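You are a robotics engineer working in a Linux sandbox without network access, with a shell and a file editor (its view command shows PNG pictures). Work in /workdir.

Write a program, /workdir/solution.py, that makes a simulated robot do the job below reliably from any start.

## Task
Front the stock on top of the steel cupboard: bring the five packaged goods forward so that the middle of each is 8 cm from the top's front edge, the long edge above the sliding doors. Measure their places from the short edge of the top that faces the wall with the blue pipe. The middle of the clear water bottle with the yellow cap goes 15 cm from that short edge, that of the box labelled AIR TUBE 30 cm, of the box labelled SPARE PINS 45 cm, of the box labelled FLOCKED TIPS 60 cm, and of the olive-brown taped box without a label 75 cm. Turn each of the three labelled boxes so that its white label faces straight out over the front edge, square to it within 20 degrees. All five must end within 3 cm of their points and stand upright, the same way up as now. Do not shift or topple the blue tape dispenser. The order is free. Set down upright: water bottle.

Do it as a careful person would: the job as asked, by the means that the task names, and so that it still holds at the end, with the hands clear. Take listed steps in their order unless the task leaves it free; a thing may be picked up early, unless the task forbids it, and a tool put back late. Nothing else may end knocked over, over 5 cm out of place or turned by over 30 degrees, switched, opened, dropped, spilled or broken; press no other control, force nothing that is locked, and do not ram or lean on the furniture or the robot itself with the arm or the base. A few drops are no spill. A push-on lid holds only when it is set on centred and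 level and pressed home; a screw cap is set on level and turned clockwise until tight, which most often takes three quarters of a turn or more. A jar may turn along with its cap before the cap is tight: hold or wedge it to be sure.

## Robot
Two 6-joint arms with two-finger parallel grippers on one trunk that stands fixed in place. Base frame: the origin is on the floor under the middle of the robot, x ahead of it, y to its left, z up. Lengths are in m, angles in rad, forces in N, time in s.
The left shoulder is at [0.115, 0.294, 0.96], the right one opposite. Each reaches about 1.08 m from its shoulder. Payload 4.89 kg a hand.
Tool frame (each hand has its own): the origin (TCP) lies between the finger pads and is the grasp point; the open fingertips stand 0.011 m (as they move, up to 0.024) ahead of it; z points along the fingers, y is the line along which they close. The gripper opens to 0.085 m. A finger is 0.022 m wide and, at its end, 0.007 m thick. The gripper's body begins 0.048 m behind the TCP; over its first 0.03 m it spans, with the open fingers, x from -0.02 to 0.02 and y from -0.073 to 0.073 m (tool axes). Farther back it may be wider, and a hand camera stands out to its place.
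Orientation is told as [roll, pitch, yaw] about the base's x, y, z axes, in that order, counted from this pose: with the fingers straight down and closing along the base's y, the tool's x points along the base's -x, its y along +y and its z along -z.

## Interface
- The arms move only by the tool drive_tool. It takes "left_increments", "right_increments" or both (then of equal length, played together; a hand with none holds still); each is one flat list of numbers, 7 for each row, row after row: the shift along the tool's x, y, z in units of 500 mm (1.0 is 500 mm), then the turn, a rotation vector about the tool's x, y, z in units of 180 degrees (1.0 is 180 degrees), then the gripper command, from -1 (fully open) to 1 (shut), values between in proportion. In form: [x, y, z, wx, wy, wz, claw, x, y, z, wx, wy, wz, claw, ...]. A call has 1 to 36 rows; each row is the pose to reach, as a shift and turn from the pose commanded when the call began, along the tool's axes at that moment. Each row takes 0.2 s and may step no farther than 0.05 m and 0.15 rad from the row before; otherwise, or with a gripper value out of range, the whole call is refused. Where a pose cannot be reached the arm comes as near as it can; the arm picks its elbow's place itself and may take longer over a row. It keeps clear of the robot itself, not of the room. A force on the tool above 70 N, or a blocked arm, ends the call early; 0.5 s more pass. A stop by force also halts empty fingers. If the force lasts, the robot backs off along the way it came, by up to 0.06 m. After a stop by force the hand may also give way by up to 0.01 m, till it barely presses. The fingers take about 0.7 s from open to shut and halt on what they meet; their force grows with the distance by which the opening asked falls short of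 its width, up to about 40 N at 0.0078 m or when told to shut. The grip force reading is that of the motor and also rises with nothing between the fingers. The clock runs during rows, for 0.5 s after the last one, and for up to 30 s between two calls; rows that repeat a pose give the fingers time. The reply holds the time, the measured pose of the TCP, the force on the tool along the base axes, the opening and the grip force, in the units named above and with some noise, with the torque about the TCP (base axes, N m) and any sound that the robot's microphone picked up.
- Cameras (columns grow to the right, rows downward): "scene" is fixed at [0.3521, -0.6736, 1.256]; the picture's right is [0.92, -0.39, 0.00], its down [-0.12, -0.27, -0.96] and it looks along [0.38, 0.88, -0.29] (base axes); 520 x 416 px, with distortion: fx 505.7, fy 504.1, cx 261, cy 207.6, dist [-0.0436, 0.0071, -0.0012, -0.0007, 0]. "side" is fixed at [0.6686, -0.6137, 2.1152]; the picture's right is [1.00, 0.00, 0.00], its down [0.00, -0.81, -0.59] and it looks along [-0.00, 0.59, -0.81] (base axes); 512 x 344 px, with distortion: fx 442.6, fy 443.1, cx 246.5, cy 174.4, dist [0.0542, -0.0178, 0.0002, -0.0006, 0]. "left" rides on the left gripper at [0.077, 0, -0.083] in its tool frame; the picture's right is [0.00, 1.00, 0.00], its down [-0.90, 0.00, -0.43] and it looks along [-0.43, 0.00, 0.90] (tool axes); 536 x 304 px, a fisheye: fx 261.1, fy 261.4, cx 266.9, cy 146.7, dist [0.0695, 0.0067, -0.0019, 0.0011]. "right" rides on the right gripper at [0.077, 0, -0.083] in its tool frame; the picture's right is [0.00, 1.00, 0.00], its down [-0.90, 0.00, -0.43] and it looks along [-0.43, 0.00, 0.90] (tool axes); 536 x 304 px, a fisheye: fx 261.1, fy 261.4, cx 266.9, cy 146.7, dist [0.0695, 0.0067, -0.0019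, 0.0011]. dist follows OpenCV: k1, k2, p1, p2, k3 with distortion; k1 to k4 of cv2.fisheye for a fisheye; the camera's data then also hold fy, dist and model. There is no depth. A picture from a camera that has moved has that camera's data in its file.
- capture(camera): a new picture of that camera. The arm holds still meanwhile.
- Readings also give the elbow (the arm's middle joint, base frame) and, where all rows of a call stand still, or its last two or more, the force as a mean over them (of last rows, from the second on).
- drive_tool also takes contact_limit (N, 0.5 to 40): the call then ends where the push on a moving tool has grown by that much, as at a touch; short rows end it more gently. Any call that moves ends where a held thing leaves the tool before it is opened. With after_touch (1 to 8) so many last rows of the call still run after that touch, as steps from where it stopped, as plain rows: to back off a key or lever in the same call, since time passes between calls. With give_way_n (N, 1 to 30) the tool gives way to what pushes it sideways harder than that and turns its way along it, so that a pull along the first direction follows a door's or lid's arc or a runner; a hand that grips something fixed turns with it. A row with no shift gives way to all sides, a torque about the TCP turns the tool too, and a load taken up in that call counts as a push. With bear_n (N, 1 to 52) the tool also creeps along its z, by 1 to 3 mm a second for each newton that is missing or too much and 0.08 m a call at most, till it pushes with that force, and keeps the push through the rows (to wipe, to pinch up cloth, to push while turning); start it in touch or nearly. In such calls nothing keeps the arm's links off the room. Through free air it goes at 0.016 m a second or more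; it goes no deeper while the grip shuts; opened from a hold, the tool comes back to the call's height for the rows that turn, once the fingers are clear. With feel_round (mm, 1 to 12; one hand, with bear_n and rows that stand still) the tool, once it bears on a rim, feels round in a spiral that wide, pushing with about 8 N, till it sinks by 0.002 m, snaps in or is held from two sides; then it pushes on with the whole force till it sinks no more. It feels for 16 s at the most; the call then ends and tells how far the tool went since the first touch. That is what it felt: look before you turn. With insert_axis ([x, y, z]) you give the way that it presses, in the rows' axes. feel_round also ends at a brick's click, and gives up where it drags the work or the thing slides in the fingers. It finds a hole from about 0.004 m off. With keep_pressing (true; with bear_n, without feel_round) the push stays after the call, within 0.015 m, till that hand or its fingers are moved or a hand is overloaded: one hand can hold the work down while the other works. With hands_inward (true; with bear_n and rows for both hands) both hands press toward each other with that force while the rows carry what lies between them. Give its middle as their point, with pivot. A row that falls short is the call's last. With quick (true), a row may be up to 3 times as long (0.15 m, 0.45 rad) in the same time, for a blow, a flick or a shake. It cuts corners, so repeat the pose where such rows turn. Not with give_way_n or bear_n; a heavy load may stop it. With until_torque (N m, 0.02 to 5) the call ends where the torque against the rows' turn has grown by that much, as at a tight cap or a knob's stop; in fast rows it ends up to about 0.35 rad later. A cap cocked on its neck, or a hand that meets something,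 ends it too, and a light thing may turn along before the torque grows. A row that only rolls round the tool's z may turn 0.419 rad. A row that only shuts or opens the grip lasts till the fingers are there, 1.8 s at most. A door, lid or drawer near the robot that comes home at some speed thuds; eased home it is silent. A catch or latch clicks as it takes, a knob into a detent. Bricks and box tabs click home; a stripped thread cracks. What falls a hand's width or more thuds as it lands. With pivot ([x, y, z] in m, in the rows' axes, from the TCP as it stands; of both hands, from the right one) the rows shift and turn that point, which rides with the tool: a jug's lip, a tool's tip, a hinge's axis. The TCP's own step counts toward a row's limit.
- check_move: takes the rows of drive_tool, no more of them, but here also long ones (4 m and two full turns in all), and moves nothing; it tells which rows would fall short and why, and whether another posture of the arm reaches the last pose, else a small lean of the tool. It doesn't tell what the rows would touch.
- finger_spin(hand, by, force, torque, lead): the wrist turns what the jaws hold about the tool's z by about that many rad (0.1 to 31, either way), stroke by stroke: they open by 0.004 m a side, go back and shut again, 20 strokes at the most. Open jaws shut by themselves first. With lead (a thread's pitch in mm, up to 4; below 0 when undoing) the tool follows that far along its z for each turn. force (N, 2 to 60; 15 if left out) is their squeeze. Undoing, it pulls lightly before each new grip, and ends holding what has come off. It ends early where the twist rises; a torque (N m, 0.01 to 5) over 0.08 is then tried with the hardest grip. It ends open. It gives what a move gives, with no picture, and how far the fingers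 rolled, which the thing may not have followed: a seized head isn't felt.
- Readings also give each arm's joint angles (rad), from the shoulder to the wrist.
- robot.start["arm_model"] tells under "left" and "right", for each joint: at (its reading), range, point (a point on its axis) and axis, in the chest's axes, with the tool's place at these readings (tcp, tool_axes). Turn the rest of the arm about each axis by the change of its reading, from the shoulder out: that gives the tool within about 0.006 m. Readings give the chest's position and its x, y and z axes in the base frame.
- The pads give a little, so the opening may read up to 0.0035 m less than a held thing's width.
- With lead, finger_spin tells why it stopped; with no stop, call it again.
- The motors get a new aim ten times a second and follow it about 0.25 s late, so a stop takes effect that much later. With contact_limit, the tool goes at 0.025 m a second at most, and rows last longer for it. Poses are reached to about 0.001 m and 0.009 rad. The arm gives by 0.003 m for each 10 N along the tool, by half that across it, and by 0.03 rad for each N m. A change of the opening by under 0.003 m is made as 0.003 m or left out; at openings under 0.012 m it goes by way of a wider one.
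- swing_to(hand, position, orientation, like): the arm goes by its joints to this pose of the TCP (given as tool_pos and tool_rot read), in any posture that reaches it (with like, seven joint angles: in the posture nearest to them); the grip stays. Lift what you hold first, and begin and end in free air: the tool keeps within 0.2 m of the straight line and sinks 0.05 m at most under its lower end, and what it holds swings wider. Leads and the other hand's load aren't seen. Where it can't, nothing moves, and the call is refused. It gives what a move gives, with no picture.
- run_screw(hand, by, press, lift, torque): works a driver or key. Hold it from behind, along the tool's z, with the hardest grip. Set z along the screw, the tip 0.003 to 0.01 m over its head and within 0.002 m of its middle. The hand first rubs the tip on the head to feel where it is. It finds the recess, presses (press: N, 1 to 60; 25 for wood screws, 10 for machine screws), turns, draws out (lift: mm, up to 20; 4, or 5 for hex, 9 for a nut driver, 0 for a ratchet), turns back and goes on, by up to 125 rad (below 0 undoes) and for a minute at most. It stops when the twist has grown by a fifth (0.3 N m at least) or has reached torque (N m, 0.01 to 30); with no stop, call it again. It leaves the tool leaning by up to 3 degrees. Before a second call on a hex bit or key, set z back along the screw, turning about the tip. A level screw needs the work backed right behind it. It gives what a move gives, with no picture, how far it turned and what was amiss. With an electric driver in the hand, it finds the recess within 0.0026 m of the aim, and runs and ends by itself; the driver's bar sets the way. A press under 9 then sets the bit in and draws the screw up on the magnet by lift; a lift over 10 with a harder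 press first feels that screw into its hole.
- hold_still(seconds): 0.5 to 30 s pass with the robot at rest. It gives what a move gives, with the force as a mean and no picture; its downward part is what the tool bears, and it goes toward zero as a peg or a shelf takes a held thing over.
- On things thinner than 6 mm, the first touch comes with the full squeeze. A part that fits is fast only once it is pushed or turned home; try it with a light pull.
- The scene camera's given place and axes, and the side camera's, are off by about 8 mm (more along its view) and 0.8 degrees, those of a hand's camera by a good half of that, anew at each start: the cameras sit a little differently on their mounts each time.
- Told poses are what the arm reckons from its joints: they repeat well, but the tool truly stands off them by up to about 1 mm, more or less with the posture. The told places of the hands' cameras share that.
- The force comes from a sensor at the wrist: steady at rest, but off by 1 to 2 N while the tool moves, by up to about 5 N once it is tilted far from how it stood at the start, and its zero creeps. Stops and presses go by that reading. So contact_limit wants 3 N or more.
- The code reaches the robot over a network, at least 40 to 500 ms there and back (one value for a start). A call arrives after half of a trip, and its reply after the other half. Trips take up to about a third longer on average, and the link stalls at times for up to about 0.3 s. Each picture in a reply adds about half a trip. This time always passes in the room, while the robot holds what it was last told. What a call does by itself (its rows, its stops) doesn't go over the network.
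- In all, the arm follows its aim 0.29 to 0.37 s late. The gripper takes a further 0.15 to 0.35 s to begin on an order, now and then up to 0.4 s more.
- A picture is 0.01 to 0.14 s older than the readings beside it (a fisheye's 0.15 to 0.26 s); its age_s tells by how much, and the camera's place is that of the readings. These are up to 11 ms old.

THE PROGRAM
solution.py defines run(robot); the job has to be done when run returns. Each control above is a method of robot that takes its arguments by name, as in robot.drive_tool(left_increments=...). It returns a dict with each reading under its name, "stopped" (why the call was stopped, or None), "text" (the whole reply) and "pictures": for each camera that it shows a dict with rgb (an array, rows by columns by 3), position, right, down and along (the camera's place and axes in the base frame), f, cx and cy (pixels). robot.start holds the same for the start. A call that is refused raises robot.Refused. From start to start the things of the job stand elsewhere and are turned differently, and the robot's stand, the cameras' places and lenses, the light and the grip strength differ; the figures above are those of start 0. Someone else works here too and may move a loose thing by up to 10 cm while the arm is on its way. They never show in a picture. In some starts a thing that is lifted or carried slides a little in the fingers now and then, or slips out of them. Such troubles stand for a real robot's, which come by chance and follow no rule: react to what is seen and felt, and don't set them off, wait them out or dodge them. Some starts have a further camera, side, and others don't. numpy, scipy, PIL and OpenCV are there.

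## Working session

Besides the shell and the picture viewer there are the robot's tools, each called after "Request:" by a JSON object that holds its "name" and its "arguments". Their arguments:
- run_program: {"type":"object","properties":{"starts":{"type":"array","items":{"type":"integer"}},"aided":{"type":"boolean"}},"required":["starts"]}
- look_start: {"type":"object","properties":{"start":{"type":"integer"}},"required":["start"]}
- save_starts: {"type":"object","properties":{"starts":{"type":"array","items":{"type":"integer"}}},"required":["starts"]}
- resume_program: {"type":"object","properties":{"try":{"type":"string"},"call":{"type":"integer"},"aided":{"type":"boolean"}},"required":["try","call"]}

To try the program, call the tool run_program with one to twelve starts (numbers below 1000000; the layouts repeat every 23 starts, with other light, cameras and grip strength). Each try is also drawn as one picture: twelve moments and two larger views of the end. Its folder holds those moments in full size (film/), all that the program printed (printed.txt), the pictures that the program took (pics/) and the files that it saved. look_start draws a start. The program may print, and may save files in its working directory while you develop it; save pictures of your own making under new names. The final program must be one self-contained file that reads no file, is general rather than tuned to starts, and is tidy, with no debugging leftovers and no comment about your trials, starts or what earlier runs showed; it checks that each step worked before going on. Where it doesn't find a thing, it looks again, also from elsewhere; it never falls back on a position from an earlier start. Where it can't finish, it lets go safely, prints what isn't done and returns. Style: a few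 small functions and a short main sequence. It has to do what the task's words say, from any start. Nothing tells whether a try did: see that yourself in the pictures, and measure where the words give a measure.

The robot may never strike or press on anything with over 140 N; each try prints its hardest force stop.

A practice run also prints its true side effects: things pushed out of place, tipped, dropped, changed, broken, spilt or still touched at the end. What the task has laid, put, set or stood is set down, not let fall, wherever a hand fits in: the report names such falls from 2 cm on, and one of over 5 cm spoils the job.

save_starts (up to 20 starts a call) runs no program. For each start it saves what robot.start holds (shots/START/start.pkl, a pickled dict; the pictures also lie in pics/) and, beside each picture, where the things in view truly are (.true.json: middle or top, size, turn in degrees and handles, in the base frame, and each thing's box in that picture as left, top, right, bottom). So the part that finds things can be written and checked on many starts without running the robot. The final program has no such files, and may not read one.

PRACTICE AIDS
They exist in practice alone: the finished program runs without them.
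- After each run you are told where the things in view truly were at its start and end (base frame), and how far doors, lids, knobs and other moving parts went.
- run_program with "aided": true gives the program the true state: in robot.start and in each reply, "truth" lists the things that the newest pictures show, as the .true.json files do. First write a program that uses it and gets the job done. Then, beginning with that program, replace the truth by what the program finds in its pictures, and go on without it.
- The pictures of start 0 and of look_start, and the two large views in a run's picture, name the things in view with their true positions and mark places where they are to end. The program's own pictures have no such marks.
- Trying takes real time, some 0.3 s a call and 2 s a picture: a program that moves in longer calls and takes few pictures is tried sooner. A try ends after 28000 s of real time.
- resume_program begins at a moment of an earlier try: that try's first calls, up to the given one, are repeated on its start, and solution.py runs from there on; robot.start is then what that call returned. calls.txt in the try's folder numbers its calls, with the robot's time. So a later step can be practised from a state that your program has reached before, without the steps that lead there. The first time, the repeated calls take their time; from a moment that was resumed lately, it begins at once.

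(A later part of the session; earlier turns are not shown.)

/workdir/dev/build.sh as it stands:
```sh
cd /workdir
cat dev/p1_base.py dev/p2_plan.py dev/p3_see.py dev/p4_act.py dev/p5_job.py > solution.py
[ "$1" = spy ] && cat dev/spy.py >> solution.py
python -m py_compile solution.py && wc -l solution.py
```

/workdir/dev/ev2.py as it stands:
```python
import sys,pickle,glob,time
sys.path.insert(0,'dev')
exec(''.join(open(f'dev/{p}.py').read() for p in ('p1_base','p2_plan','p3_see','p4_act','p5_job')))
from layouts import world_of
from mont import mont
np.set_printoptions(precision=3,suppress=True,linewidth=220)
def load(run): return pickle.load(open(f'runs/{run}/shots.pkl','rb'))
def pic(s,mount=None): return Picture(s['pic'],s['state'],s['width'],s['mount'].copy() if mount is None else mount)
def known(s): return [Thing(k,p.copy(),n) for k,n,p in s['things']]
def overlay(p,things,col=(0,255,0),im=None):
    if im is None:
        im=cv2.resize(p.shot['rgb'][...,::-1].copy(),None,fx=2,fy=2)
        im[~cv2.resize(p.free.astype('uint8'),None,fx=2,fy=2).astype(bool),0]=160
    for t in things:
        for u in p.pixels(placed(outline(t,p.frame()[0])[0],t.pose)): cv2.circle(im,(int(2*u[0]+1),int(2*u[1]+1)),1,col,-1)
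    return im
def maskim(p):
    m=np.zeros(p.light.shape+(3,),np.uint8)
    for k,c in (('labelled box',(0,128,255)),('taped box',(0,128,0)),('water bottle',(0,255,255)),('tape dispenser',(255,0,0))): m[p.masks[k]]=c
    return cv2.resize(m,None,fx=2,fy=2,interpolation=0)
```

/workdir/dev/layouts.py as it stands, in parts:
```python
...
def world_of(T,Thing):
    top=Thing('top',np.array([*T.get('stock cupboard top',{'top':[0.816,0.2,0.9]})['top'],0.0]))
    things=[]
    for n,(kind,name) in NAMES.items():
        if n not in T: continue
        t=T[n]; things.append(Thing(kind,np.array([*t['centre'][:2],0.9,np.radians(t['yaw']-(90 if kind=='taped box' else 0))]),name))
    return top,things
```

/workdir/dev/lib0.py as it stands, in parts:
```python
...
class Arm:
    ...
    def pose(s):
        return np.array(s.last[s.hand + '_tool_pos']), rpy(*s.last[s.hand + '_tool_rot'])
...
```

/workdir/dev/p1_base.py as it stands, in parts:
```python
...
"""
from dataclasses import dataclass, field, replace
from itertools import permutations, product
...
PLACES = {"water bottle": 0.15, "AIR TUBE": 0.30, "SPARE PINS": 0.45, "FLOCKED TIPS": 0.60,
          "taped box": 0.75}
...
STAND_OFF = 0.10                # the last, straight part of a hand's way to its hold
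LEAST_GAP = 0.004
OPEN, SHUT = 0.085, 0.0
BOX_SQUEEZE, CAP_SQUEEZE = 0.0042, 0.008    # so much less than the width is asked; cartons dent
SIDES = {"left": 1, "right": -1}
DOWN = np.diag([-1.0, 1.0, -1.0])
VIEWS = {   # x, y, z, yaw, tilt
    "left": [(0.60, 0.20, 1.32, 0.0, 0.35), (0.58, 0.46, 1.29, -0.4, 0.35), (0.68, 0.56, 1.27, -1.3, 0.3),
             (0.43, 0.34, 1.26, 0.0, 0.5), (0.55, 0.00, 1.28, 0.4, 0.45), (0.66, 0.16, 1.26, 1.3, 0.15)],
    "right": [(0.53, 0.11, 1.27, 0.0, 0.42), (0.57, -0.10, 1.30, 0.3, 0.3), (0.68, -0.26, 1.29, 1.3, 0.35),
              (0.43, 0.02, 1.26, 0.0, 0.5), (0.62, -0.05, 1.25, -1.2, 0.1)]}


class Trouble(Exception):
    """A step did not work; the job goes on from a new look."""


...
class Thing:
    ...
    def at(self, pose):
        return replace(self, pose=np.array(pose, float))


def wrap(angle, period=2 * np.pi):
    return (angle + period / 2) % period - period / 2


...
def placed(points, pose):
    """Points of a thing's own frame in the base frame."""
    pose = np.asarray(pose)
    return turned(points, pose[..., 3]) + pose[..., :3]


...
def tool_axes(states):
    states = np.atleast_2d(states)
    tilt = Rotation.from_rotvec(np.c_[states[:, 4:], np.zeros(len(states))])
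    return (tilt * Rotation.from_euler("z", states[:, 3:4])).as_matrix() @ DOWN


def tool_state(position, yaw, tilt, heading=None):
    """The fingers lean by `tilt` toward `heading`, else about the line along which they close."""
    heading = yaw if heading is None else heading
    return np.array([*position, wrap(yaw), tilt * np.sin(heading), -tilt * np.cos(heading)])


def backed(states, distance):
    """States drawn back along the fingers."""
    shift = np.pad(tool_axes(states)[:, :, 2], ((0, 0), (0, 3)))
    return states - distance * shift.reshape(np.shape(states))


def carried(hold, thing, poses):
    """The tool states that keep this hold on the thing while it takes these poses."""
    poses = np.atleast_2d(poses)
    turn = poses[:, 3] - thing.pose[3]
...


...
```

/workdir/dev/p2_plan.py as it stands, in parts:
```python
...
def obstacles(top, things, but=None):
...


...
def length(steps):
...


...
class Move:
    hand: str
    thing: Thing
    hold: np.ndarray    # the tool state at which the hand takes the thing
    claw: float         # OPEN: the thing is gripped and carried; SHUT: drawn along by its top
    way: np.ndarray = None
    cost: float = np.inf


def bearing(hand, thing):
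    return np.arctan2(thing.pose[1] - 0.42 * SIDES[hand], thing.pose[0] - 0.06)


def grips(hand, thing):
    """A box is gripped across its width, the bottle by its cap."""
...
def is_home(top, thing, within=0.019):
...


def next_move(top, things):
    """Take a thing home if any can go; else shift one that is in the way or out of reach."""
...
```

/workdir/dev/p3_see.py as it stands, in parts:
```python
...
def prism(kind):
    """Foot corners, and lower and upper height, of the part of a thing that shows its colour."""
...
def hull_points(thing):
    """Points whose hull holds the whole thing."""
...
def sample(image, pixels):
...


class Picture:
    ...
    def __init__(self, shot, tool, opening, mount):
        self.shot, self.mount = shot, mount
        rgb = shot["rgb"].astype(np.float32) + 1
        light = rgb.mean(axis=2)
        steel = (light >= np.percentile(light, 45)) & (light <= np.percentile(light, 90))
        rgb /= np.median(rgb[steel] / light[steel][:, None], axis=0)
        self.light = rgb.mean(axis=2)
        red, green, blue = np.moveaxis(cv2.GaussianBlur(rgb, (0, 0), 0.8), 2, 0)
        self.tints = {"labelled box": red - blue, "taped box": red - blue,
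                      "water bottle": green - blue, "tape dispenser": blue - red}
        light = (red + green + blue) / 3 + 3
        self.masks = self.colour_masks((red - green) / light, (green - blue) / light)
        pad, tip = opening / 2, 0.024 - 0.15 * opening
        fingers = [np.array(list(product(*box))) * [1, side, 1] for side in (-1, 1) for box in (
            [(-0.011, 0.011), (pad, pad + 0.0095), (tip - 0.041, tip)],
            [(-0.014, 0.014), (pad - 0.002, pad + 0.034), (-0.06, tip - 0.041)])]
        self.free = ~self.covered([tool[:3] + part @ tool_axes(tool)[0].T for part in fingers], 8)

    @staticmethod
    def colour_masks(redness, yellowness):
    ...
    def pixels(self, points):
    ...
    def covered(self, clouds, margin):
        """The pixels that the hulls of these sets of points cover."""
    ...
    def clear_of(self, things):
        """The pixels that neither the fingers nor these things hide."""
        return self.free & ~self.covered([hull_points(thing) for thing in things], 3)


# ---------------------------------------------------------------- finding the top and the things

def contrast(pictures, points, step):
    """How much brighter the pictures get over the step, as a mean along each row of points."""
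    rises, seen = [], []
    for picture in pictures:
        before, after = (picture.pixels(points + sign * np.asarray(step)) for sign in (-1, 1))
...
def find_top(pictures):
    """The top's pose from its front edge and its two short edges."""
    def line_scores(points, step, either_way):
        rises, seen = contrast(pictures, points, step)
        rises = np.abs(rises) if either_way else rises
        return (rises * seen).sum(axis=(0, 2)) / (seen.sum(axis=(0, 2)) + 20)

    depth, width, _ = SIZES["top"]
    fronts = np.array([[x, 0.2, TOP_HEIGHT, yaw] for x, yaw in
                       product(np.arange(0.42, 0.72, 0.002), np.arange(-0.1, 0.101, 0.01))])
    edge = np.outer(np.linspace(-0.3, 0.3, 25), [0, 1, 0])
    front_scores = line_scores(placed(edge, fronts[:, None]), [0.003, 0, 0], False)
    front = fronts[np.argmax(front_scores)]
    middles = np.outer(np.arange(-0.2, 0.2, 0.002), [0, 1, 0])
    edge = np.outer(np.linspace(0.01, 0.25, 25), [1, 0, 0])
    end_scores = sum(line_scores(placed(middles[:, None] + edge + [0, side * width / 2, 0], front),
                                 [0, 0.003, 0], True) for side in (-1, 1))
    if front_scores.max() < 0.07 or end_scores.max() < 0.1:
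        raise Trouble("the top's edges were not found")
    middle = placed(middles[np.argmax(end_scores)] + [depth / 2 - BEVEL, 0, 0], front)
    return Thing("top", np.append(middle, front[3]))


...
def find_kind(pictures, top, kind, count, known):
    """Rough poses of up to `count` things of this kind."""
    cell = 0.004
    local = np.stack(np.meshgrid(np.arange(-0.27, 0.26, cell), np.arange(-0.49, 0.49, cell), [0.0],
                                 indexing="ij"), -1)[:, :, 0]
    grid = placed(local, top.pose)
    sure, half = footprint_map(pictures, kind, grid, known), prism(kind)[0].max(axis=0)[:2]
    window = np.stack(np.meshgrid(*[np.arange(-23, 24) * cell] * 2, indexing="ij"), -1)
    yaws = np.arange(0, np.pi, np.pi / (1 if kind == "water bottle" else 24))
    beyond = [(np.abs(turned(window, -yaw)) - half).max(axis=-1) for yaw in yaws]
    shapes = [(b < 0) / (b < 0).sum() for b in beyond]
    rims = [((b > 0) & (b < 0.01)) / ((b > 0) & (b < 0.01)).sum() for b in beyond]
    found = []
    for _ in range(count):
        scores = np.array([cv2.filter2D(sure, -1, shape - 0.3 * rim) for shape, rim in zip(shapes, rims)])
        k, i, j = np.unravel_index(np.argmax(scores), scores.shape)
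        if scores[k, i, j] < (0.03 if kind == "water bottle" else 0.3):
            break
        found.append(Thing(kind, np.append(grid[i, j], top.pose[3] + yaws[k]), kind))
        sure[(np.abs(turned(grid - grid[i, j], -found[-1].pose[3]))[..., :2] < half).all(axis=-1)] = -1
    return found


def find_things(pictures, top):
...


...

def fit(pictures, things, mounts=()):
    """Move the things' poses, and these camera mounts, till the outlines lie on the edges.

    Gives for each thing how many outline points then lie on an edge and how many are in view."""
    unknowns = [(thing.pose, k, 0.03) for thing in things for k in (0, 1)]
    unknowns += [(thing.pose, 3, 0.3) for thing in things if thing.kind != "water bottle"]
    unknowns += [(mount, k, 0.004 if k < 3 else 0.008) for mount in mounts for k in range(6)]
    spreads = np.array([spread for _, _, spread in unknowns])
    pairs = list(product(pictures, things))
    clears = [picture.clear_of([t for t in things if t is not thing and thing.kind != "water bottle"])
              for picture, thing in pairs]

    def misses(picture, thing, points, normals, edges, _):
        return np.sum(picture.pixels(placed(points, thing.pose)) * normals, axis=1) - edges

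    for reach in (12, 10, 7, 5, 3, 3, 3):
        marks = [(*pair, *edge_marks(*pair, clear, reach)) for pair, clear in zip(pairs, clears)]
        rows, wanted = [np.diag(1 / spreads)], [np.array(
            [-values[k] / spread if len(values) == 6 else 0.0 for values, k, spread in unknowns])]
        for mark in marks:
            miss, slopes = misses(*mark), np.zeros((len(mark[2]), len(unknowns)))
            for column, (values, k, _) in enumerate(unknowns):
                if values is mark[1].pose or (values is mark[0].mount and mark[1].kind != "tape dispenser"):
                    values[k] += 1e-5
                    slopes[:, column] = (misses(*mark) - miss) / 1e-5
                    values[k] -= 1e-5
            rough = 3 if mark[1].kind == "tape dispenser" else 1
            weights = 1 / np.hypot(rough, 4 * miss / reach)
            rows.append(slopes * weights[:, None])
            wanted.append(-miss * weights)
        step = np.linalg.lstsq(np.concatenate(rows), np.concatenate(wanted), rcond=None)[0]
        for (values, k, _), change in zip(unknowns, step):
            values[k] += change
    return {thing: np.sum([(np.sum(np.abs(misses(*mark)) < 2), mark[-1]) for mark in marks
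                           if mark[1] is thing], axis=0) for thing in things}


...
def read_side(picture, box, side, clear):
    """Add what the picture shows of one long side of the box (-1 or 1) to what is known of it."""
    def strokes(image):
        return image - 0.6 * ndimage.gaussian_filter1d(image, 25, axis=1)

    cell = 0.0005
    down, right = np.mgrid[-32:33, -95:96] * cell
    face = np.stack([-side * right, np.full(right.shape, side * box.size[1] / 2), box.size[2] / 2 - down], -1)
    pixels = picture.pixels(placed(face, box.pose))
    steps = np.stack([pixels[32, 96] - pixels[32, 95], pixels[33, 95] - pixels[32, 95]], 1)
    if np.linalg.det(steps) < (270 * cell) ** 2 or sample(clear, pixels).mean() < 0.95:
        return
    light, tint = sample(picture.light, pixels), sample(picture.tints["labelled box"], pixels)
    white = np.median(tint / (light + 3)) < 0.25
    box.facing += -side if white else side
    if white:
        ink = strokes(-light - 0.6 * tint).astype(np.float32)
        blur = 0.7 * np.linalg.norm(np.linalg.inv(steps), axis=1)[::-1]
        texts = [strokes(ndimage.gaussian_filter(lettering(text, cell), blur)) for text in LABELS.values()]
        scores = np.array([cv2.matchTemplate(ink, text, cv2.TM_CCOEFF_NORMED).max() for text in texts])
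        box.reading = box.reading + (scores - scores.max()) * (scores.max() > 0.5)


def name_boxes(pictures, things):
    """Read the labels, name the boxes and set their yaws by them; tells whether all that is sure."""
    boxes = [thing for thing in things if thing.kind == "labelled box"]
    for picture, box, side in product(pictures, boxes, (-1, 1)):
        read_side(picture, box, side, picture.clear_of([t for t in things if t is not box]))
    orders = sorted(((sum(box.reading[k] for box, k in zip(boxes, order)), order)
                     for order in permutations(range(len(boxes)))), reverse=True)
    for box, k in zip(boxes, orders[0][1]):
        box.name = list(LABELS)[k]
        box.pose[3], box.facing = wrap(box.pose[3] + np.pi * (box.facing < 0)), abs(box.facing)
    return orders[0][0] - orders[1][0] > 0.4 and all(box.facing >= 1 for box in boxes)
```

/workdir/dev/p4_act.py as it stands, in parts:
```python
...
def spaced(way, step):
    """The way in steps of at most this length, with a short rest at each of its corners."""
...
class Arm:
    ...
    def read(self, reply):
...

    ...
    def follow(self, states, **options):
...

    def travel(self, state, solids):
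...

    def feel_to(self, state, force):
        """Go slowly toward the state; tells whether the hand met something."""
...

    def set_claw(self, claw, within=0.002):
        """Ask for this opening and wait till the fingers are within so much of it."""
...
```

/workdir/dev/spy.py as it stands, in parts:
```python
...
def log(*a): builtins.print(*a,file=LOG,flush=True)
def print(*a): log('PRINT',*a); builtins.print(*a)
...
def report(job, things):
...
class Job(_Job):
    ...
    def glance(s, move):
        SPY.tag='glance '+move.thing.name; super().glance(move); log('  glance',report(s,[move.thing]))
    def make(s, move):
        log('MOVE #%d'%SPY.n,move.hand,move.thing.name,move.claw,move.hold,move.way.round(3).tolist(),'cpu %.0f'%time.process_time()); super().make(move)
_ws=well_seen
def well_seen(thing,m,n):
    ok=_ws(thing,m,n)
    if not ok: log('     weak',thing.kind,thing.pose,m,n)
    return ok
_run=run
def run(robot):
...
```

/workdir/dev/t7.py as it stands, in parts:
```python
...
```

```bash
cd /workdir; export OMP_NUM_THREADS=1 OPENBLAS_NUM_THREADS=1; cat > dev/sub.py <<'E'
def sub(path, pairs):
    s=open(path).read()
    for a,b in pairs:
        assert s.count(a)==1,(path,s.count(a),a)
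        s=s.replace(a,b)
    open(path,'w').write(s)
E
python - <<'E'
import sys; sys.path.insert(0,'dev')
from sub import sub
s=open('dev/p1_base.py').read()
i=s.index('VIEWS = {'); j=s.index('class Trouble')
s=s[:i]+'''VIEWS = {   # x, y, z, yaw, tilt
    "left": [(0.52, 0.24, 1.32, 0.0, 0.3), (0.61, 0.42, 1.29, -0.3, 0.3), (0.56, 0.02, 1.28, 0.3, 0.35),
             (0.68, 0.56, 1.27, -1.3, 0.3), (0.42, 0.34, 1.26, 0.0, 0.45), (0.66, 0.16, 1.26, 1.3, 0.15)],
    "right": [(0.50, 0.11, 1.28, 0.0, 0.33), (0.59, -0.08, 1.30, 0.3, 0.3), (0.68, -0.26, 1.29, 1.3, 0.35),
              (0.42, 0.02, 1.26, 0.0, 0.45), (0.62, -0.05, 1.25, -1.2, 0.1)]}


'''+s[j:]
open('dev/p1_base.py','w').write(s)
sub('dev/p3_see.py',[
('''        steel = (light >= np.percentile(light, 45)) & (light <= np.percentile(light, 90))
''','''        grey = np.ptp(rgb, axis=2) < 0.35 * light
        steel = grey & (light >= np.percentile(light[grey], 45)) & (light <= np.percentile(light[grey], 90))
'''),
('''        self.free = ~self.covered([tool[:3] + part @ tool_axes(tool)[0].T for part in fingers], 8)
''','''        self.free = ~self.covered([tool[:3] + part @ tool_axes(tool)[0].T for part in fingers], 8)
        self.between_fingers = tool[:3] + tool_axes(tool)[0] @ [-0.011, 0, -0.003]
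'''),
('''        return self.free & ~self.covered([hull_points(thing) for thing in things], 3)
''','''        return self.free & ~self.covered([hull_points(thing) for thing in things], 3)

    def clear_before(self, thing, things):
        """The pixels that nothing nearer than this thing hides."""
        def distance(other):
            return np.hypot(*(other.pose[:2] - self.shot["position"][:2]))

        return self.clear_of([t for t in things if distance(t) < distance(thing) and thing.kind != "water bottle"])
'''),
('''    """The top's pose from its front edge and its two short edges."""''','''    """The top, if its front edge and its two short edges stand out."""'''),
('''    if front_scores.max() < 0.07 or end_scores.max() < 0.1:
        raise Trouble("the top's edges were not found")
''','''    if front_scores.max() < 0.06 or end_scores.max() < 1.5 * np.median(end_scores):
        return None
'''),
('yaws = np.arange(0, np.pi, np.pi / (1','yaws = -np.arange(0, np.pi, np.pi / (1'),
('''def fit(pictures, things, mounts=()):''','''def finger_mark(picture):
    """The same for the point midway between the dark fingertips."""
    column, row = picture.pixels(picture.between_fingers).astype(int)
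    line = picture.light[row - 2:row + 3].mean(axis=0)
    dark = np.flatnonzero(line < 0.55 * np.median(line[column - 60:column + 60]))
    middle = (dark[dark < column].max(initial=0) + dark[dark > column].min(initial=len(line))) / 2
    return picture.between_fingers[None], np.array([[1.0, 0.0]]), np.array([middle]), 1


def colour_share(pictures, thing, things):
    """How many of some points on the thing show its colour, and how many are in view."""
    ring, low, high = prism(thing.kind)
    ring = ring[::4] if thing.kind == "water bottle" else ring
    height = high if thing.kind.endswith("box") else (low + high) / 2
    points = placed(np.concatenate([ring * scale + [0, 0, height] for scale in (0.25, 0.5, 0.75)]), thing.pose)
    seen = [sample(picture.clear_before(thing, things), picture.pixels(points)) for picture in pictures]
    shown = [sample(picture.masks[thing.kind], picture.pixels(points)) for picture in pictures]
    return np.sum(np.multiply(seen, shown)), np.sum(seen)


def fit(pictures, things, mounts=()):'''),
('''    def misses(picture, thing, points''','''    fingers = [(picture, Thing("fingers", np.zeros(4)), *finger_mark(picture)) for picture in pictures if mounts]

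    def misses(picture, thing, points'''),
('''for pair, clear in zip(pairs, clears)]
''','''for pair, clear in zip(pairs, clears)] + fingers
'''),
('''            rough = 3 if mark[1].kind == "tape dispenser" else 1
            weights = 1 / np.hypot(rough, 4 * miss / reach)
''','''            weights = {"tape dispenser": 0.4, "fingers": 6}.get(mark[1].kind, 1) / np.hypot(1, 4 * miss / reach)
'''),
('''    if np.linalg.det(steps) < (270 * cell) ** 2 or sample(clear, pixels).mean() < 0.95:
        return
''','''    seen = sample(clear, pixels) > 0
    if np.linalg.det(steps) < (270 * cell) ** 2 or seen.mean() < 0.3:
        return
'''),
('''    white = np.median(tint / (light + 3)) < 0.25
    box.facing += -side if white else side
    if white:
''','''    white = np.median((tint / (light + 3))[seen]) < 0.25
    box.facing += seen.mean() * (-side if white else side)
    if white and seen.mean() > 0.95:
'''),
('picture.clear_of([t for t in things if t is not box]))','picture.clear_before(box, things))'),
])
E
cat > dev/p5_job.py <<'E'


# ---------------------------------------------------------------- the job

def recognise(pictures, top, mounts=()):
    """The six things, if these pictures show each of them well."""
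    things = find_things(pictures, top)
    for thing, support in fit(pictures, things, mounts).items():
        good, in_view = colour_share(pictures, thing, things) if thing.kind == "tape dispenser" else support
        if in_view < (75 if thing.kind.endswith("box") else 18) or good < 0.7 * in_view:
            return None
    return things if len(things) == 6 else None


def inherit(found, before):
    """Hand on what was known of each thing to the one of its kind that now stands nearest."""
    def way(order):
        return sum(np.inf if new.kind != old.kind else np.hypot(*(new.pose - old.pose)[:2])
                   for new, old in zip(found, order))

    for new, old in zip(found, min(permutations(before), key=way)):
        new.pose[3] = old.pose[3] + wrap(new.pose[3] - old.pose[3], np.pi)
        new.reading, new.facing, new.failed_holds = old.reading, old.facing, old.failed_holds


class Job:
    def __init__(self, robot):
        self.arms = {hand: Arm(robot, hand) for hand in SIDES}
        self.arm = self.arms["right"]
        self.top, self.things, self.labels_read = None, [], False

    def solids(self):
        return obstacles(self.top, self.things) if self.things else []

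    def raise_arms(self):
        for arm in self.arms.values():
            arm.follow(spaced([arm.state, np.r_[arm.state[:2], arm.rest[2], arm.state[3:]], arm.rest], 0.04))

    def park(self):
        self.arm.travel(self.arm.rest, self.solids())

    def use(self, hand):
        """One arm works while the other rests."""
        if hand != self.arm.hand:
            self.park()
            self.arm = self.arms[hand]

    def views(self, shift):
        """Pictures from one place after another, first by the hand that is at work."""
        for hand in sorted(SIDES, key=lambda hand: hand != self.arm.hand):
            for *position, yaw, tilt in VIEWS[hand]:
                with suppress(Trouble):
                    self.use(hand)
                    self.arm.travel(tool_state(np.add(position, shift), yaw, tilt), self.solids())
                    self.arm.set_claw(OPEN)
                    yield self.arm.look()

    def first_look(self, views):
        """All views together give the top, the things and the cameras' true places."""
        pictures = list(views)
        self.top = find_top(pictures)
        found = self.top and recognise(pictures, self.top, [arm.mount for arm in self.arms.values()])
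        if found:
            self.top = find_top(pictures) or self.top
            self.things, self.labels_read = found, name_boxes(pictures, found)
        return found

    def later_look(self, views):
        """As many views as it takes; labels that were hidden must be read once all is in place."""
        pictures, before = [], self.things
        for picture in views:
            pictures.append(picture)
            found = len(pictures) > 1 and recognise(pictures, self.top)
            if found:
                inherit(found, before)
                self.things, self.labels_read = found, name_boxes(pictures, found)
                if self.labels_read or self.astray():
                    break
        return self.things is not before

    def survey(self):
        look = self.later_look if self.things else self.first_look
        if not any(look(self.views(shift)) for shift in ([0, 0, 0], [-0.04, 0.03, 0], [-0.02, -0.04, 0])):
            self.labels_read = False
            raise Trouble("the top with all its things standing on it was not found")

    def glance(self, move):
        """Check that whatever is in view is still in its place; gives the hold for what is seen."""
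        picture, seen = self.arm.look(), [thing.at(thing.pose) for thing in self.things]
        support = fit([picture], seen)
        now = seen[self.things.index(move.thing)]
        if length(now.pose - move.thing.pose) > 0.015 or support[now][0] < 0.4 * support[now][1] - 3:
            raise Trouble("the %s has moved" % now.name)
        for thing in self.things:
            shown, in_view = colour_share([picture], thing, self.things)
            if in_view >= 6 and shown < 0.5 * in_view:
                raise Trouble("the %s has moved" % thing.name)
        return now.pose

    def close_in(self, move):
        """Bring the hand in along its fingers, aiming anew at each stop."""
        for back in (STAND_OFF / 2, STAND_OFF / 2):
            move.aim(self.glance(move))
            self.arm.follow(spaced([self.arm.state, backed(move.hold, back)], 0.02))
        if move.claw == OPEN:
            if self.arm.feel_to(move.hold, 6):
                raise Trouble("the fingers met something on their way to the " + move.thing.name)
            self.glance(move)

    def make(self, move):
        """One move; whatever happens, the hand ends empty and drawn back."""
        self.use(move.hand)
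        arm, ready = self.arm, backed(move.hold, STAND_OFF)
        arm.set_claw(move.claw)
        arm.travel(ready, self.solids())
        try:
            self.close_in(move)
            (carry if move.claw == OPEN else draw_along)(arm, move)
        finally:
            arm.follow(spaced([arm.state, backed(arm.state, (arm.state[2] - ready[2]) / arm.axes[2, 2])], 0.025))

    def front_goods(self):
        self.survey()
        for _ in range(MOST_MOVES):
            move = next_move(self.top, self.things)
            if move is None:
                return
            try:
                self.make(move)
            except Trouble as trouble:
                print("Looking again: %s." % trouble)
                move.thing.failed_holds.append(move.hold)
            self.survey()

    def astray(self):
        home = [thing.name for thing in self.things if thing.name in PLACES and is_home(self.top, thing)]
        return [name for name in PLACES if name not in home]


def run(robot):
    job = Job(robot)
    for step in (job.raise_arms, job.front_goods, job.park):
        try:
            step()
        except Trouble as trouble:
            print("Stopped: %s." % trouble)
    if job.astray():
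        print("Not done, not seen in place: %s." % ", ".join(job.astray()))
    elif not job.labels_read:
        print("Not done: the last look could not confirm every thing and label.")
    else:
        print("Done: all five goods are fronted.")
E
python - <<'E'
import sys; sys.path.insert(0,'dev')
from sub import sub
sub('dev/p1_base.py',[('from dataclasses','from contextlib import suppress\nfrom dataclasses'),('LEAST_GAP = 0.004\n','LEAST_GAP = 0.004\nMOST_MOVES = 24\n')])
sub('dev/p2_plan.py',[('''    cost: float = np.inf
''','''    cost: float = np.inf

    def aim(self, pose):
        """Take the thing where it now turns out to stand."""
        self.hold = carried(self.hold, self.thing, pose)[0]
        self.way[0] += pose - self.thing.pose
        self.thing.pose = pose
''')])
sub('dev/spy.py',[('''super().glance(move); log('  glance',report(s,[move.thing]))''','''p=super().glance(move); log('  glance',report(s,[move.thing.at(p)])); return p'''),
('''_ws=well_seen
def well_seen(thing,m,n):
    ok=_ws(thing,m,n)
    if not ok: log('     weak',thing.kind,thing.pose,m,n)
    return ok
''','')])
E
python dev/t7.py | head -6
cat > dev/t14.py <<'E'
from ev2 import *
def err(things,T):
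    tr={t.name:t for t in world_of(T,Thing)[1]}
    return ' | '.join('%s %.1f,%.1f,%.0f'%(t.name[:7],*((t.pose-tr[t.name].pose)[:2]*1000),0 if t.kind=='water bottle' else np.degrees(wrap(t.pose[3]-tr[t.name].pose[3],2*np.pi if t.kind=='labelled box' else np.pi))) for t in things)
for run in sys.argv[1:]:
    sh=load(run); first=sh[:11]; M={h:np.zeros(6) for h in SIDES}; P=[pic(s,M[s['cam']]) for s in first]
    top=find_top(P); th=recognise(P,top,list(M.values())); top=find_top(P); ok=name_boxes(P,th)
    print(run,(top.pose-world_of(first[-1]['truth'],Thing)[0].pose)*1000,[m*1000 for m in M.values()],ok,[round(t.facing,1) for t in th[3:]]); print('  ',err(th,first[-1]['truth']))
    last=[]; out=[]
    for s in sh:
        if not s['tag'].startswith('glance') or any(length(s['state']-l)<0.004 for l in last): continue
        last.append(s['state']); p=pic(s,M[s['cam']]); tr=world_of(s['truth'],Thing)[1]
        seen=[t.at(t.pose+[0.002,0.002,0,0.02]) for t in tr]
        for t in seen:
            a,b=colour_share([p],t,seen)
            if b>=6 and a<0.8*b: print('      share',t.name,a,b)
        sup=fit([p],seen)
        for t,n in zip(tr,seen):
            if t.name==s['tag'][7:]: out.append('%s%s %.1f'%(s['cam'][0],t.name[:2],((n.pose-t.pose)[:3]*1000)@tool_axes(s['state'])[0][:,1]))
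    print('   lateral',*out)
E
python dev/t14.py 009_start{1,2,3,5,6,21}
```

```text
left [0.34  0.324 0.195 0.108 0.559 0.089] [2, 2, 2, 2, 2]
left [0.387 0.364 0.263 0.141 0.599 0.16 ] [2, 2, 2, 2, 2]
left [0.338 0.349 0.171 0.153 0.579 0.086] [2, 2, 2, 2, 2]
right [0.132 0.216 0.152 0.371 0.075] [2, 2, 2, 2]
right [0.124 0.234 0.2   0.357 0.094] [2, 2, 2, 2]
right [0.195 0.266 0.18  0.429 0.133] [2, 2, 2, 2]
009_start1 [-1.  2.  0. -0.] [array([ 1.357, -6.127, -6.102,  6.47 , -0.39 ,  2.167]), array([-0.267,  1.017, -9.922, -1.744, -4.032, -4.15 ])] True [np.float64(8.4), np.float64(2.4), np.float64(1.6)]
   water b -1.1,3.1,0 | tape di 3.3,0.6,-1 | taped b 1.4,1.4,0 | SPARE P -0.1,1.2,-0 | AIR TUB 0.2,3.5,-0 | FLOCKED 0.4,0.9,0
   lateral lwa 1.8 lwa 1.7 lwa 1.4 lSP 1.4 lSP 1.5 lSP 1.5 lAI 0.8 lAI 0.7 lAI 0.8 lta 2.8 lta 2.7 lta -0.9 lta -0.5
009_start2 [ 0.989  2.21   0.    10.   ] [array([ 1.61 ,  1.502, -1.728,  5.786, -7.012, -2.599]), array([ 4.071, -0.965, -1.924, -2.34 ,  5.365, -3.978])] True [np.float64(7.5), np.float64(8.0), np.float64(2.6)]
   water b 0.9,2.3,0 | tape di 4.6,-1.2,-1 | taped b 1.9,1.4,1 | FLOCKED 0.6,0.7,0 | SPARE P -0.3,0.9,0 | AIR TUB 0.6,3.0,0
   lateral lwa 0.4 lwa 0.1 lwa 0.1
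009_start3 [ 1. -2.  0. -0.] [array([ 1.808, -1.12 ,  8.719, -0.263, -3.93 , -3.388]), array([-0.847,  0.522, -6.616, -0.907, -8.423, -0.162])] True [np.float64(3.0), np.float64(8.0), np.float64(8.0)]
   water b 3.0,0.3,0 | tape di 2.8,-2.9,0 | taped b 2.0,-1.9,0 | AIR TUB 1.5,-0.4,-0 | FLOCKED 0.1,-2.2,-0 | SPARE P 0.7,-2.2,-0
   lateral lSP 1.2 lSP 1.1 lSP 0.9 lSP 1.2 lAI -0.6 lAI 0.0 lAI -0.5 lwa -0.2 lwa -0.2 lwa -0.2 lta -1.0 lta -0.9
009_start5 [ 1.  0.  0. -0.] [array([ 1.839,  6.866,  1.914,  5.407,  3.973, -2.449]), array([ 4.21 , -1.157, -5.256,  6.268,  4.817, -1.185])] True [np.float64(8.0), np.float64(7.0), np.float64(3.0)]
   water b 0.8,0.3,0 | tape di 2.6,-4.5,-2 | taped b -0.3,-0.3,1 | FLOCKED -0.6,-1.2,0 | SPARE P -0.7,-1.9,-0 | AIR TUB 0.3,-1.0,0
   lateral
009_start6 [ 1. -2.  0. -0.] [array([-1.409,  4.428, -8.813, -6.641, -9.201,  6.77 ]), array([ 0.165,  3.655, -1.99 , -1.169, -4.073,  5.366])] True [np.float64(3.0), np.float64(8.0), np.float64(8.0)]
   water b 1.0,-0.8,0 | tape di 4.0,-4.8,-1 | taped b 0.6,-0.3,1 | AIR TUB -0.3,-0.7,-0 | SPARE P -0.1,-2.0,-0 | FLOCKED 0.2,-1.1,1
   lateral
009_start21 [-1.  2.  0. -0.] [array([ 2.555, -3.102,  2.512,  5.69 , -0.868,  4.086]), array([ 1.045,  2.096,  9.663, -2.593,  3.472,  1.427])] True [np.float64(8.0), np.float64(1.8), np.float64(6.3)]
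   water b -1.1,2.3,0 | tape di 4.3,0.9,0 | taped b -0.4,1.4,0 | FLOCKED -0.9,1.1,0 | AIR TUB -0.9,2.6,0 | SPARE P -0.3,2.0,0
      share FLOCKED TIPS 6.0 8.0
      share SPARE PINS 5.0 7.0
      share FLOCKED TIPS 5.0 7.0
   lateral lwa -0.0 lwa -0.3 lwa -0.6 rFL 1.0 rFL 0.8 rFL 1.0 lAI -0.0 lAI 0.3 lAI 0.3 lta 0.4 lFL 0.6 lFL 0.6 lFL 0.7 lta 0.4 lta 0.4 lta 0.3 lSP 0.3 lSP -0.1 lSP -1.0 lSP -1.0 lSP -1.1
```

```bash
cd /workdir; sh dev/build.sh spy
```

```text
1067 solution.py
```

Request:
{"name": "run_program", "arguments": {"starts": [1,2,3,5,6,8], "aided": true}}

```text
start 1: the program ran to its end; ended at 500 s after 225 calls; force stops 0; side effects: none; picture: runs/010_start1/film.png
truly, at the start (base frame, m): water bottle middle [0.628, 0.364, 1.006], turned -70.0 degrees; stock cupboard top top [0.816, 0.15, 0.9], turned -90.0 degrees; box of air tube middle [0.828, 0.403, 0.93], turned -125.0 degrees; box of spare pins middle [0.806, 0.157, 0.93], turned -55.0 degrees; box of flocked tips middle [0.994, -0.073, 0.93], turned -120.0 degrees; small taped box middle [0.998, 0.118, 0.925], turned 0.0 degrees; tape dispenser middle [0.887, -0.105, 0.936], turned -92.0 degrees; lid middle [0.628, 0.364, 1.11], turned -70.0 degrees
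truly, at the end (base frame, m): water bottle middle [0.673, 0.453, 1.006], turned -69.0 degrees; stock cupboard top top [0.816, 0.15, 0.9], turned -90.0 degrees; box of air tube middle [0.67, 0.304, 0.93], turned -90.0 degrees; box of spare pins middle [0.669, 0.151, 0.93], turned -90.0 degrees; box of flocked tips middle [0.669, 0.005, 0.93], turned -90.0 degrees; small taped box middle [0.67, -0.151, 0.925], turned 0.0 degrees; tape dispenser middle [0.887, -0.105, 0.936], turned -92.0 degrees; lid middle [0.673, 0.453, 1.11], turned -69.0 degrees
truly, parts that move: left stock cupboard sliding door slides from 0 (shut) to 290 (open) mm: 0 at the start, 0 to 0 on the way, 0 at the end; right stock cupboard sliding door slides from 0 (shut) to 290 (open) mm: 0 at the start, 0 to 0 on the way, 0 at the end
Done: all five goods are fronted.

start 2: the program ran to its end; ended at 296 s after 146 calls; force stops 0; side effects: none; picture: runs/010_start2/film.png
truly, at the start (base frame, m): water bottle middle [0.76, 0.422, 1.006], turned 13.0 degrees; stock cupboard top top [0.766, 0.2, 0.9], turned -90.0 degrees; box of air tube middle [0.893, 0.479, 0.93], turned -125.0 degrees; box of spare pins middle [0.804, 0.291, 0.93], turned -55.0 degrees; box of flocked tips middle [0.804, 0.035, 0.93], turned -120.0 degrees; small taped box middle [0.918, 0.155, 0.925], turned 0.0 degrees; tape dispenser middle [0.918, -0.083, 0.936], turned -7.0 degrees; lid middle [0.76, 0.422, 1.11], turned 13.0 degrees
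truly, at the end (base frame, m): water bottle middle [0.619, 0.5, 1.006], turned 12.0 degrees; stock cupboard top top [0.766, 0.2, 0.9], turned -90.0 degrees; box of air tube middle [0.62, 0.352, 0.93], turned -90.0 degrees; box of spare pins middle [0.622, 0.2, 0.93], turned -89.0 degrees; box of flocked tips middle [0.624, 0.051, 0.93], turned -89.0 degrees; small taped box middle [0.626, -0.1, 0.925], turned 1.0 degrees; tape dispenser middle [0.918, -0.083, 0.936], turned -7.0 degrees; lid middle [0.619, 0.5, 1.11], turned 12.0 degrees
truly, parts that move: right stock cupboard sliding door slides from 0 (shut) to 290 (open) mm: 0 at the start, 0 to 0 on the way, 0 at the end
Done: all five goods are fronted.

start 3: the program ran to its end; ended at 335 s after 169 calls; force stops 0; side effects: none; picture: runs/010_start3/film.png
truly, at the start (base frame, m): water bottle middle [0.868, 0.522, 1.006], turned 70.0 degrees; stock cupboard top top [0.766, 0.2, 0.9], turned -90.0 degrees; box of air tube middle [0.754, 0.456, 0.93], turned -125.0 degrees; box of spare pins middle [0.769, 0.211, 0.93], turned -55.0 degrees; box of flocked tips middle [0.733, -0.071, 0.93], turned -120.0 degrees; small taped box middle [0.94, 0.207, 0.925], turned 0.0 degrees; tape dispenser middle [0.838, -0.109, 0.936], turned -86.0 degrees
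truly, at the end (base frame, m): water bottle middle [0.618, 0.496, 1.006], turned 70.0 degrees; stock cupboard top top [0.766, 0.2, 0.9], turned -90.0 degrees; box of air tube middle [0.621, 0.349, 0.93], turned -91.0 degrees; box of spare pins middle [0.622, 0.199, 0.93], turned -90.0 degrees; box of flocked tips middle [0.622, 0.049, 0.93], turned -90.0 degrees; small taped box middle [0.61, -0.088, 0.925], turned 0.0 degrees; tape dispenser middle [0.838, -0.109, 0.936], turned -86.0 degrees; lid middle [0.618, 0.496, 1.11], turned 70.0 degrees
truly, parts that move: left stock cupboard sliding door slides from 0 (shut) to 290 (open) mm: 0 at the start, 0 to 0 on the way, 0 at the end; right stock cupboard sliding door slides from 0 (shut) to 290 (open) mm: 0 at the start, 0 to 0 on the way, 0 at the end
Done: all five goods are fronted.

start 5: the program ran to its end; ended at 348 s after 149 calls; force stops 0; side effects: none; picture: runs/010_start5/film.png
truly, at the start (base frame, m): water bottle middle [0.813, 0.595, 1.006], turned 42.0 degrees; stock cupboard top top [0.766, 0.2, 0.9], turned -90.0 degrees; box of air tube middle [0.905, 0.452, 0.93], turned -125.0 degrees; box of spare pins middle [0.796, 0.298, 0.93], turned -55.0 degrees; box of flocked tips middle [0.722, -0.079, 0.93], turned -120.0 degrees; small taped box middle [0.938, 0.314, 0.925], turned 0.0 degrees; tape dispenser middle [0.914, -0.045, 0.936], turned 1.0 degrees; lid middle [0.813, 0.595, 1.11], turned 42.0 degrees
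truly, at the end (base frame, m): water bottle middle [0.616, 0.499, 1.006], turned 42.0 degrees; stock cupboard top top [0.766, 0.2, 0.9], turned -90.0 degrees; box of air tube middle [0.62, 0.349, 0.93], turned -90.0 degrees; box of spare pins middle [0.621, 0.199, 0.93], turned -89.0 degrees; box of flocked tips middle [0.624, 0.049, 0.93], turned -90.0 degrees; small taped box middle [0.625, -0.101, 0.925], turned 0.0 degrees; tape dispenser middle [0.914, -0.045, 0.936], turned 1.0 degrees; lid middle [0.616, 0.499, 1.11], turned 42.0 degrees
truly, parts that move: right stock cupboard sliding door slides from 0 (shut) to 290 (open) mm: 0 at the start, 0 to 0 on the way, 0 at the end; left stock cupboard sliding door slides from 0 (shut) to 290 (open) mm: 0 at the start, 0 to 0 on the way, 0 at the end
Done: all five goods are fronted.

start 6: the program ran to its end; ended at 375 s after 169 calls; force stops 0; side effects: none; picture: runs/010_start6/film.png
truly, at the start (base frame, m): water bottle middle [0.815, 0.467, 1.006], turned -63.0 degrees; stock cupboard top top [0.766, 0.25, 0.9], turned -90.0 degrees; box of air tube middle [0.622, 0.28, 0.93], turned -125.0 degrees; box of spare pins middle [0.841, 0.279, 0.93], turned -55.0 degrees; box of flocked tips middle [0.854, -0.039, 0.93], turned -120.0 degrees; small taped box middle [0.954, 0.175, 0.925], turned 0.0 degrees; tape dispenser middle [0.8, -0.162, 0.936], turned 10.0 degrees; lid middle [0.815, 0.467, 1.11], turned -63.0 degrees
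truly, at the end (base frame, m): water bottle middle [0.617, 0.55, 1.006], turned -63.0 degrees; stock cupboard top top [0.766, 0.25, 0.9], turned -90.0 degrees; box of air tube middle [0.62, 0.384, 0.93], turned -89.0 degrees; box of spare pins middle [0.621, 0.251, 0.93], turned -89.0 degrees; box of flocked tips middle [0.623, 0.101, 0.93], turned -90.0 degrees; small taped box middle [0.626, -0.05, 0.925], turned 1.0 degrees; tape dispenser middle [0.8, -0.162, 0.936], turned 10.0 degrees; lid middle [0.617, 0.55, 1.11], turned -63.0 degrees
truly, parts that move: right stock cupboard sliding door slides from 0 (shut) to 290 (open) mm: 0 at the start, 0 to 0 on the way, 0 at the end; left stock cupboard sliding door slides from 0 (shut) to 290 (open) mm: 0 at the start, 0 to 0 on the way, 0 at the end
Looking again: the AIR TUBE has moved.
Done: all five goods are fronted.

start 8: the program ran to its end; ended at 298 s after 132 calls; force stops 0; side effects: none; picture: runs/010_start8/film.png
truly, at the start (base frame, m): water bottle middle [0.784, 0.4, 1.006], turned 16.0 degrees; stock cupboard top top [0.816, 0.2, 0.9], turned -90.0 degrees; box of air tube middle [0.953, 0.535, 0.93], turned -125.0 degrees; box of spare pins middle [0.884, 0.221, 0.93], turned -55.0 degrees; box of flocked tips middle [0.842, 0.081, 0.93], turned -120.0 degrees; small taped box middle [0.996, 0.188, 0.925], turned 0.0 degrees; tape dispenser middle [0.96, -0.136, 0.936], turned -111.0 degrees; lid middle [0.784, 0.4, 1.11], turned 16.0 degrees
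truly, at the end (base frame, m): water bottle middle [0.671, 0.5, 1.006], turned 16.0 degrees; stock cupboard top top [0.816, 0.2, 0.9], turned -90.0 degrees; box of air tube middle [0.67, 0.351, 0.93], turned -90.0 degrees; box of spare pins middle [0.67, 0.2, 0.93], turned -90.0 degrees; box of flocked tips middle [0.67, 0.052, 0.93], turned -90.0 degrees; small taped box middle [0.67, -0.098, 0.925], turned 0.0 degrees; tape dispenser middle [0.96, -0.136, 0.936], turned -111.0 degrees; lid middle [0.671, 0.5, 1.11], turned 16.0 degrees
truly, parts that move: right stock cupboard sliding door slides from 0 (shut) to 290 (open) mm: 0 at the start, 0 to 0 on the way, 0 at the end; left stock cupboard sliding door slides from 0 (shut) to 290 (open) mm: 0 at the start, 0 to 0 on the way, 0 at the end
Done: all five goods are fronted.
```

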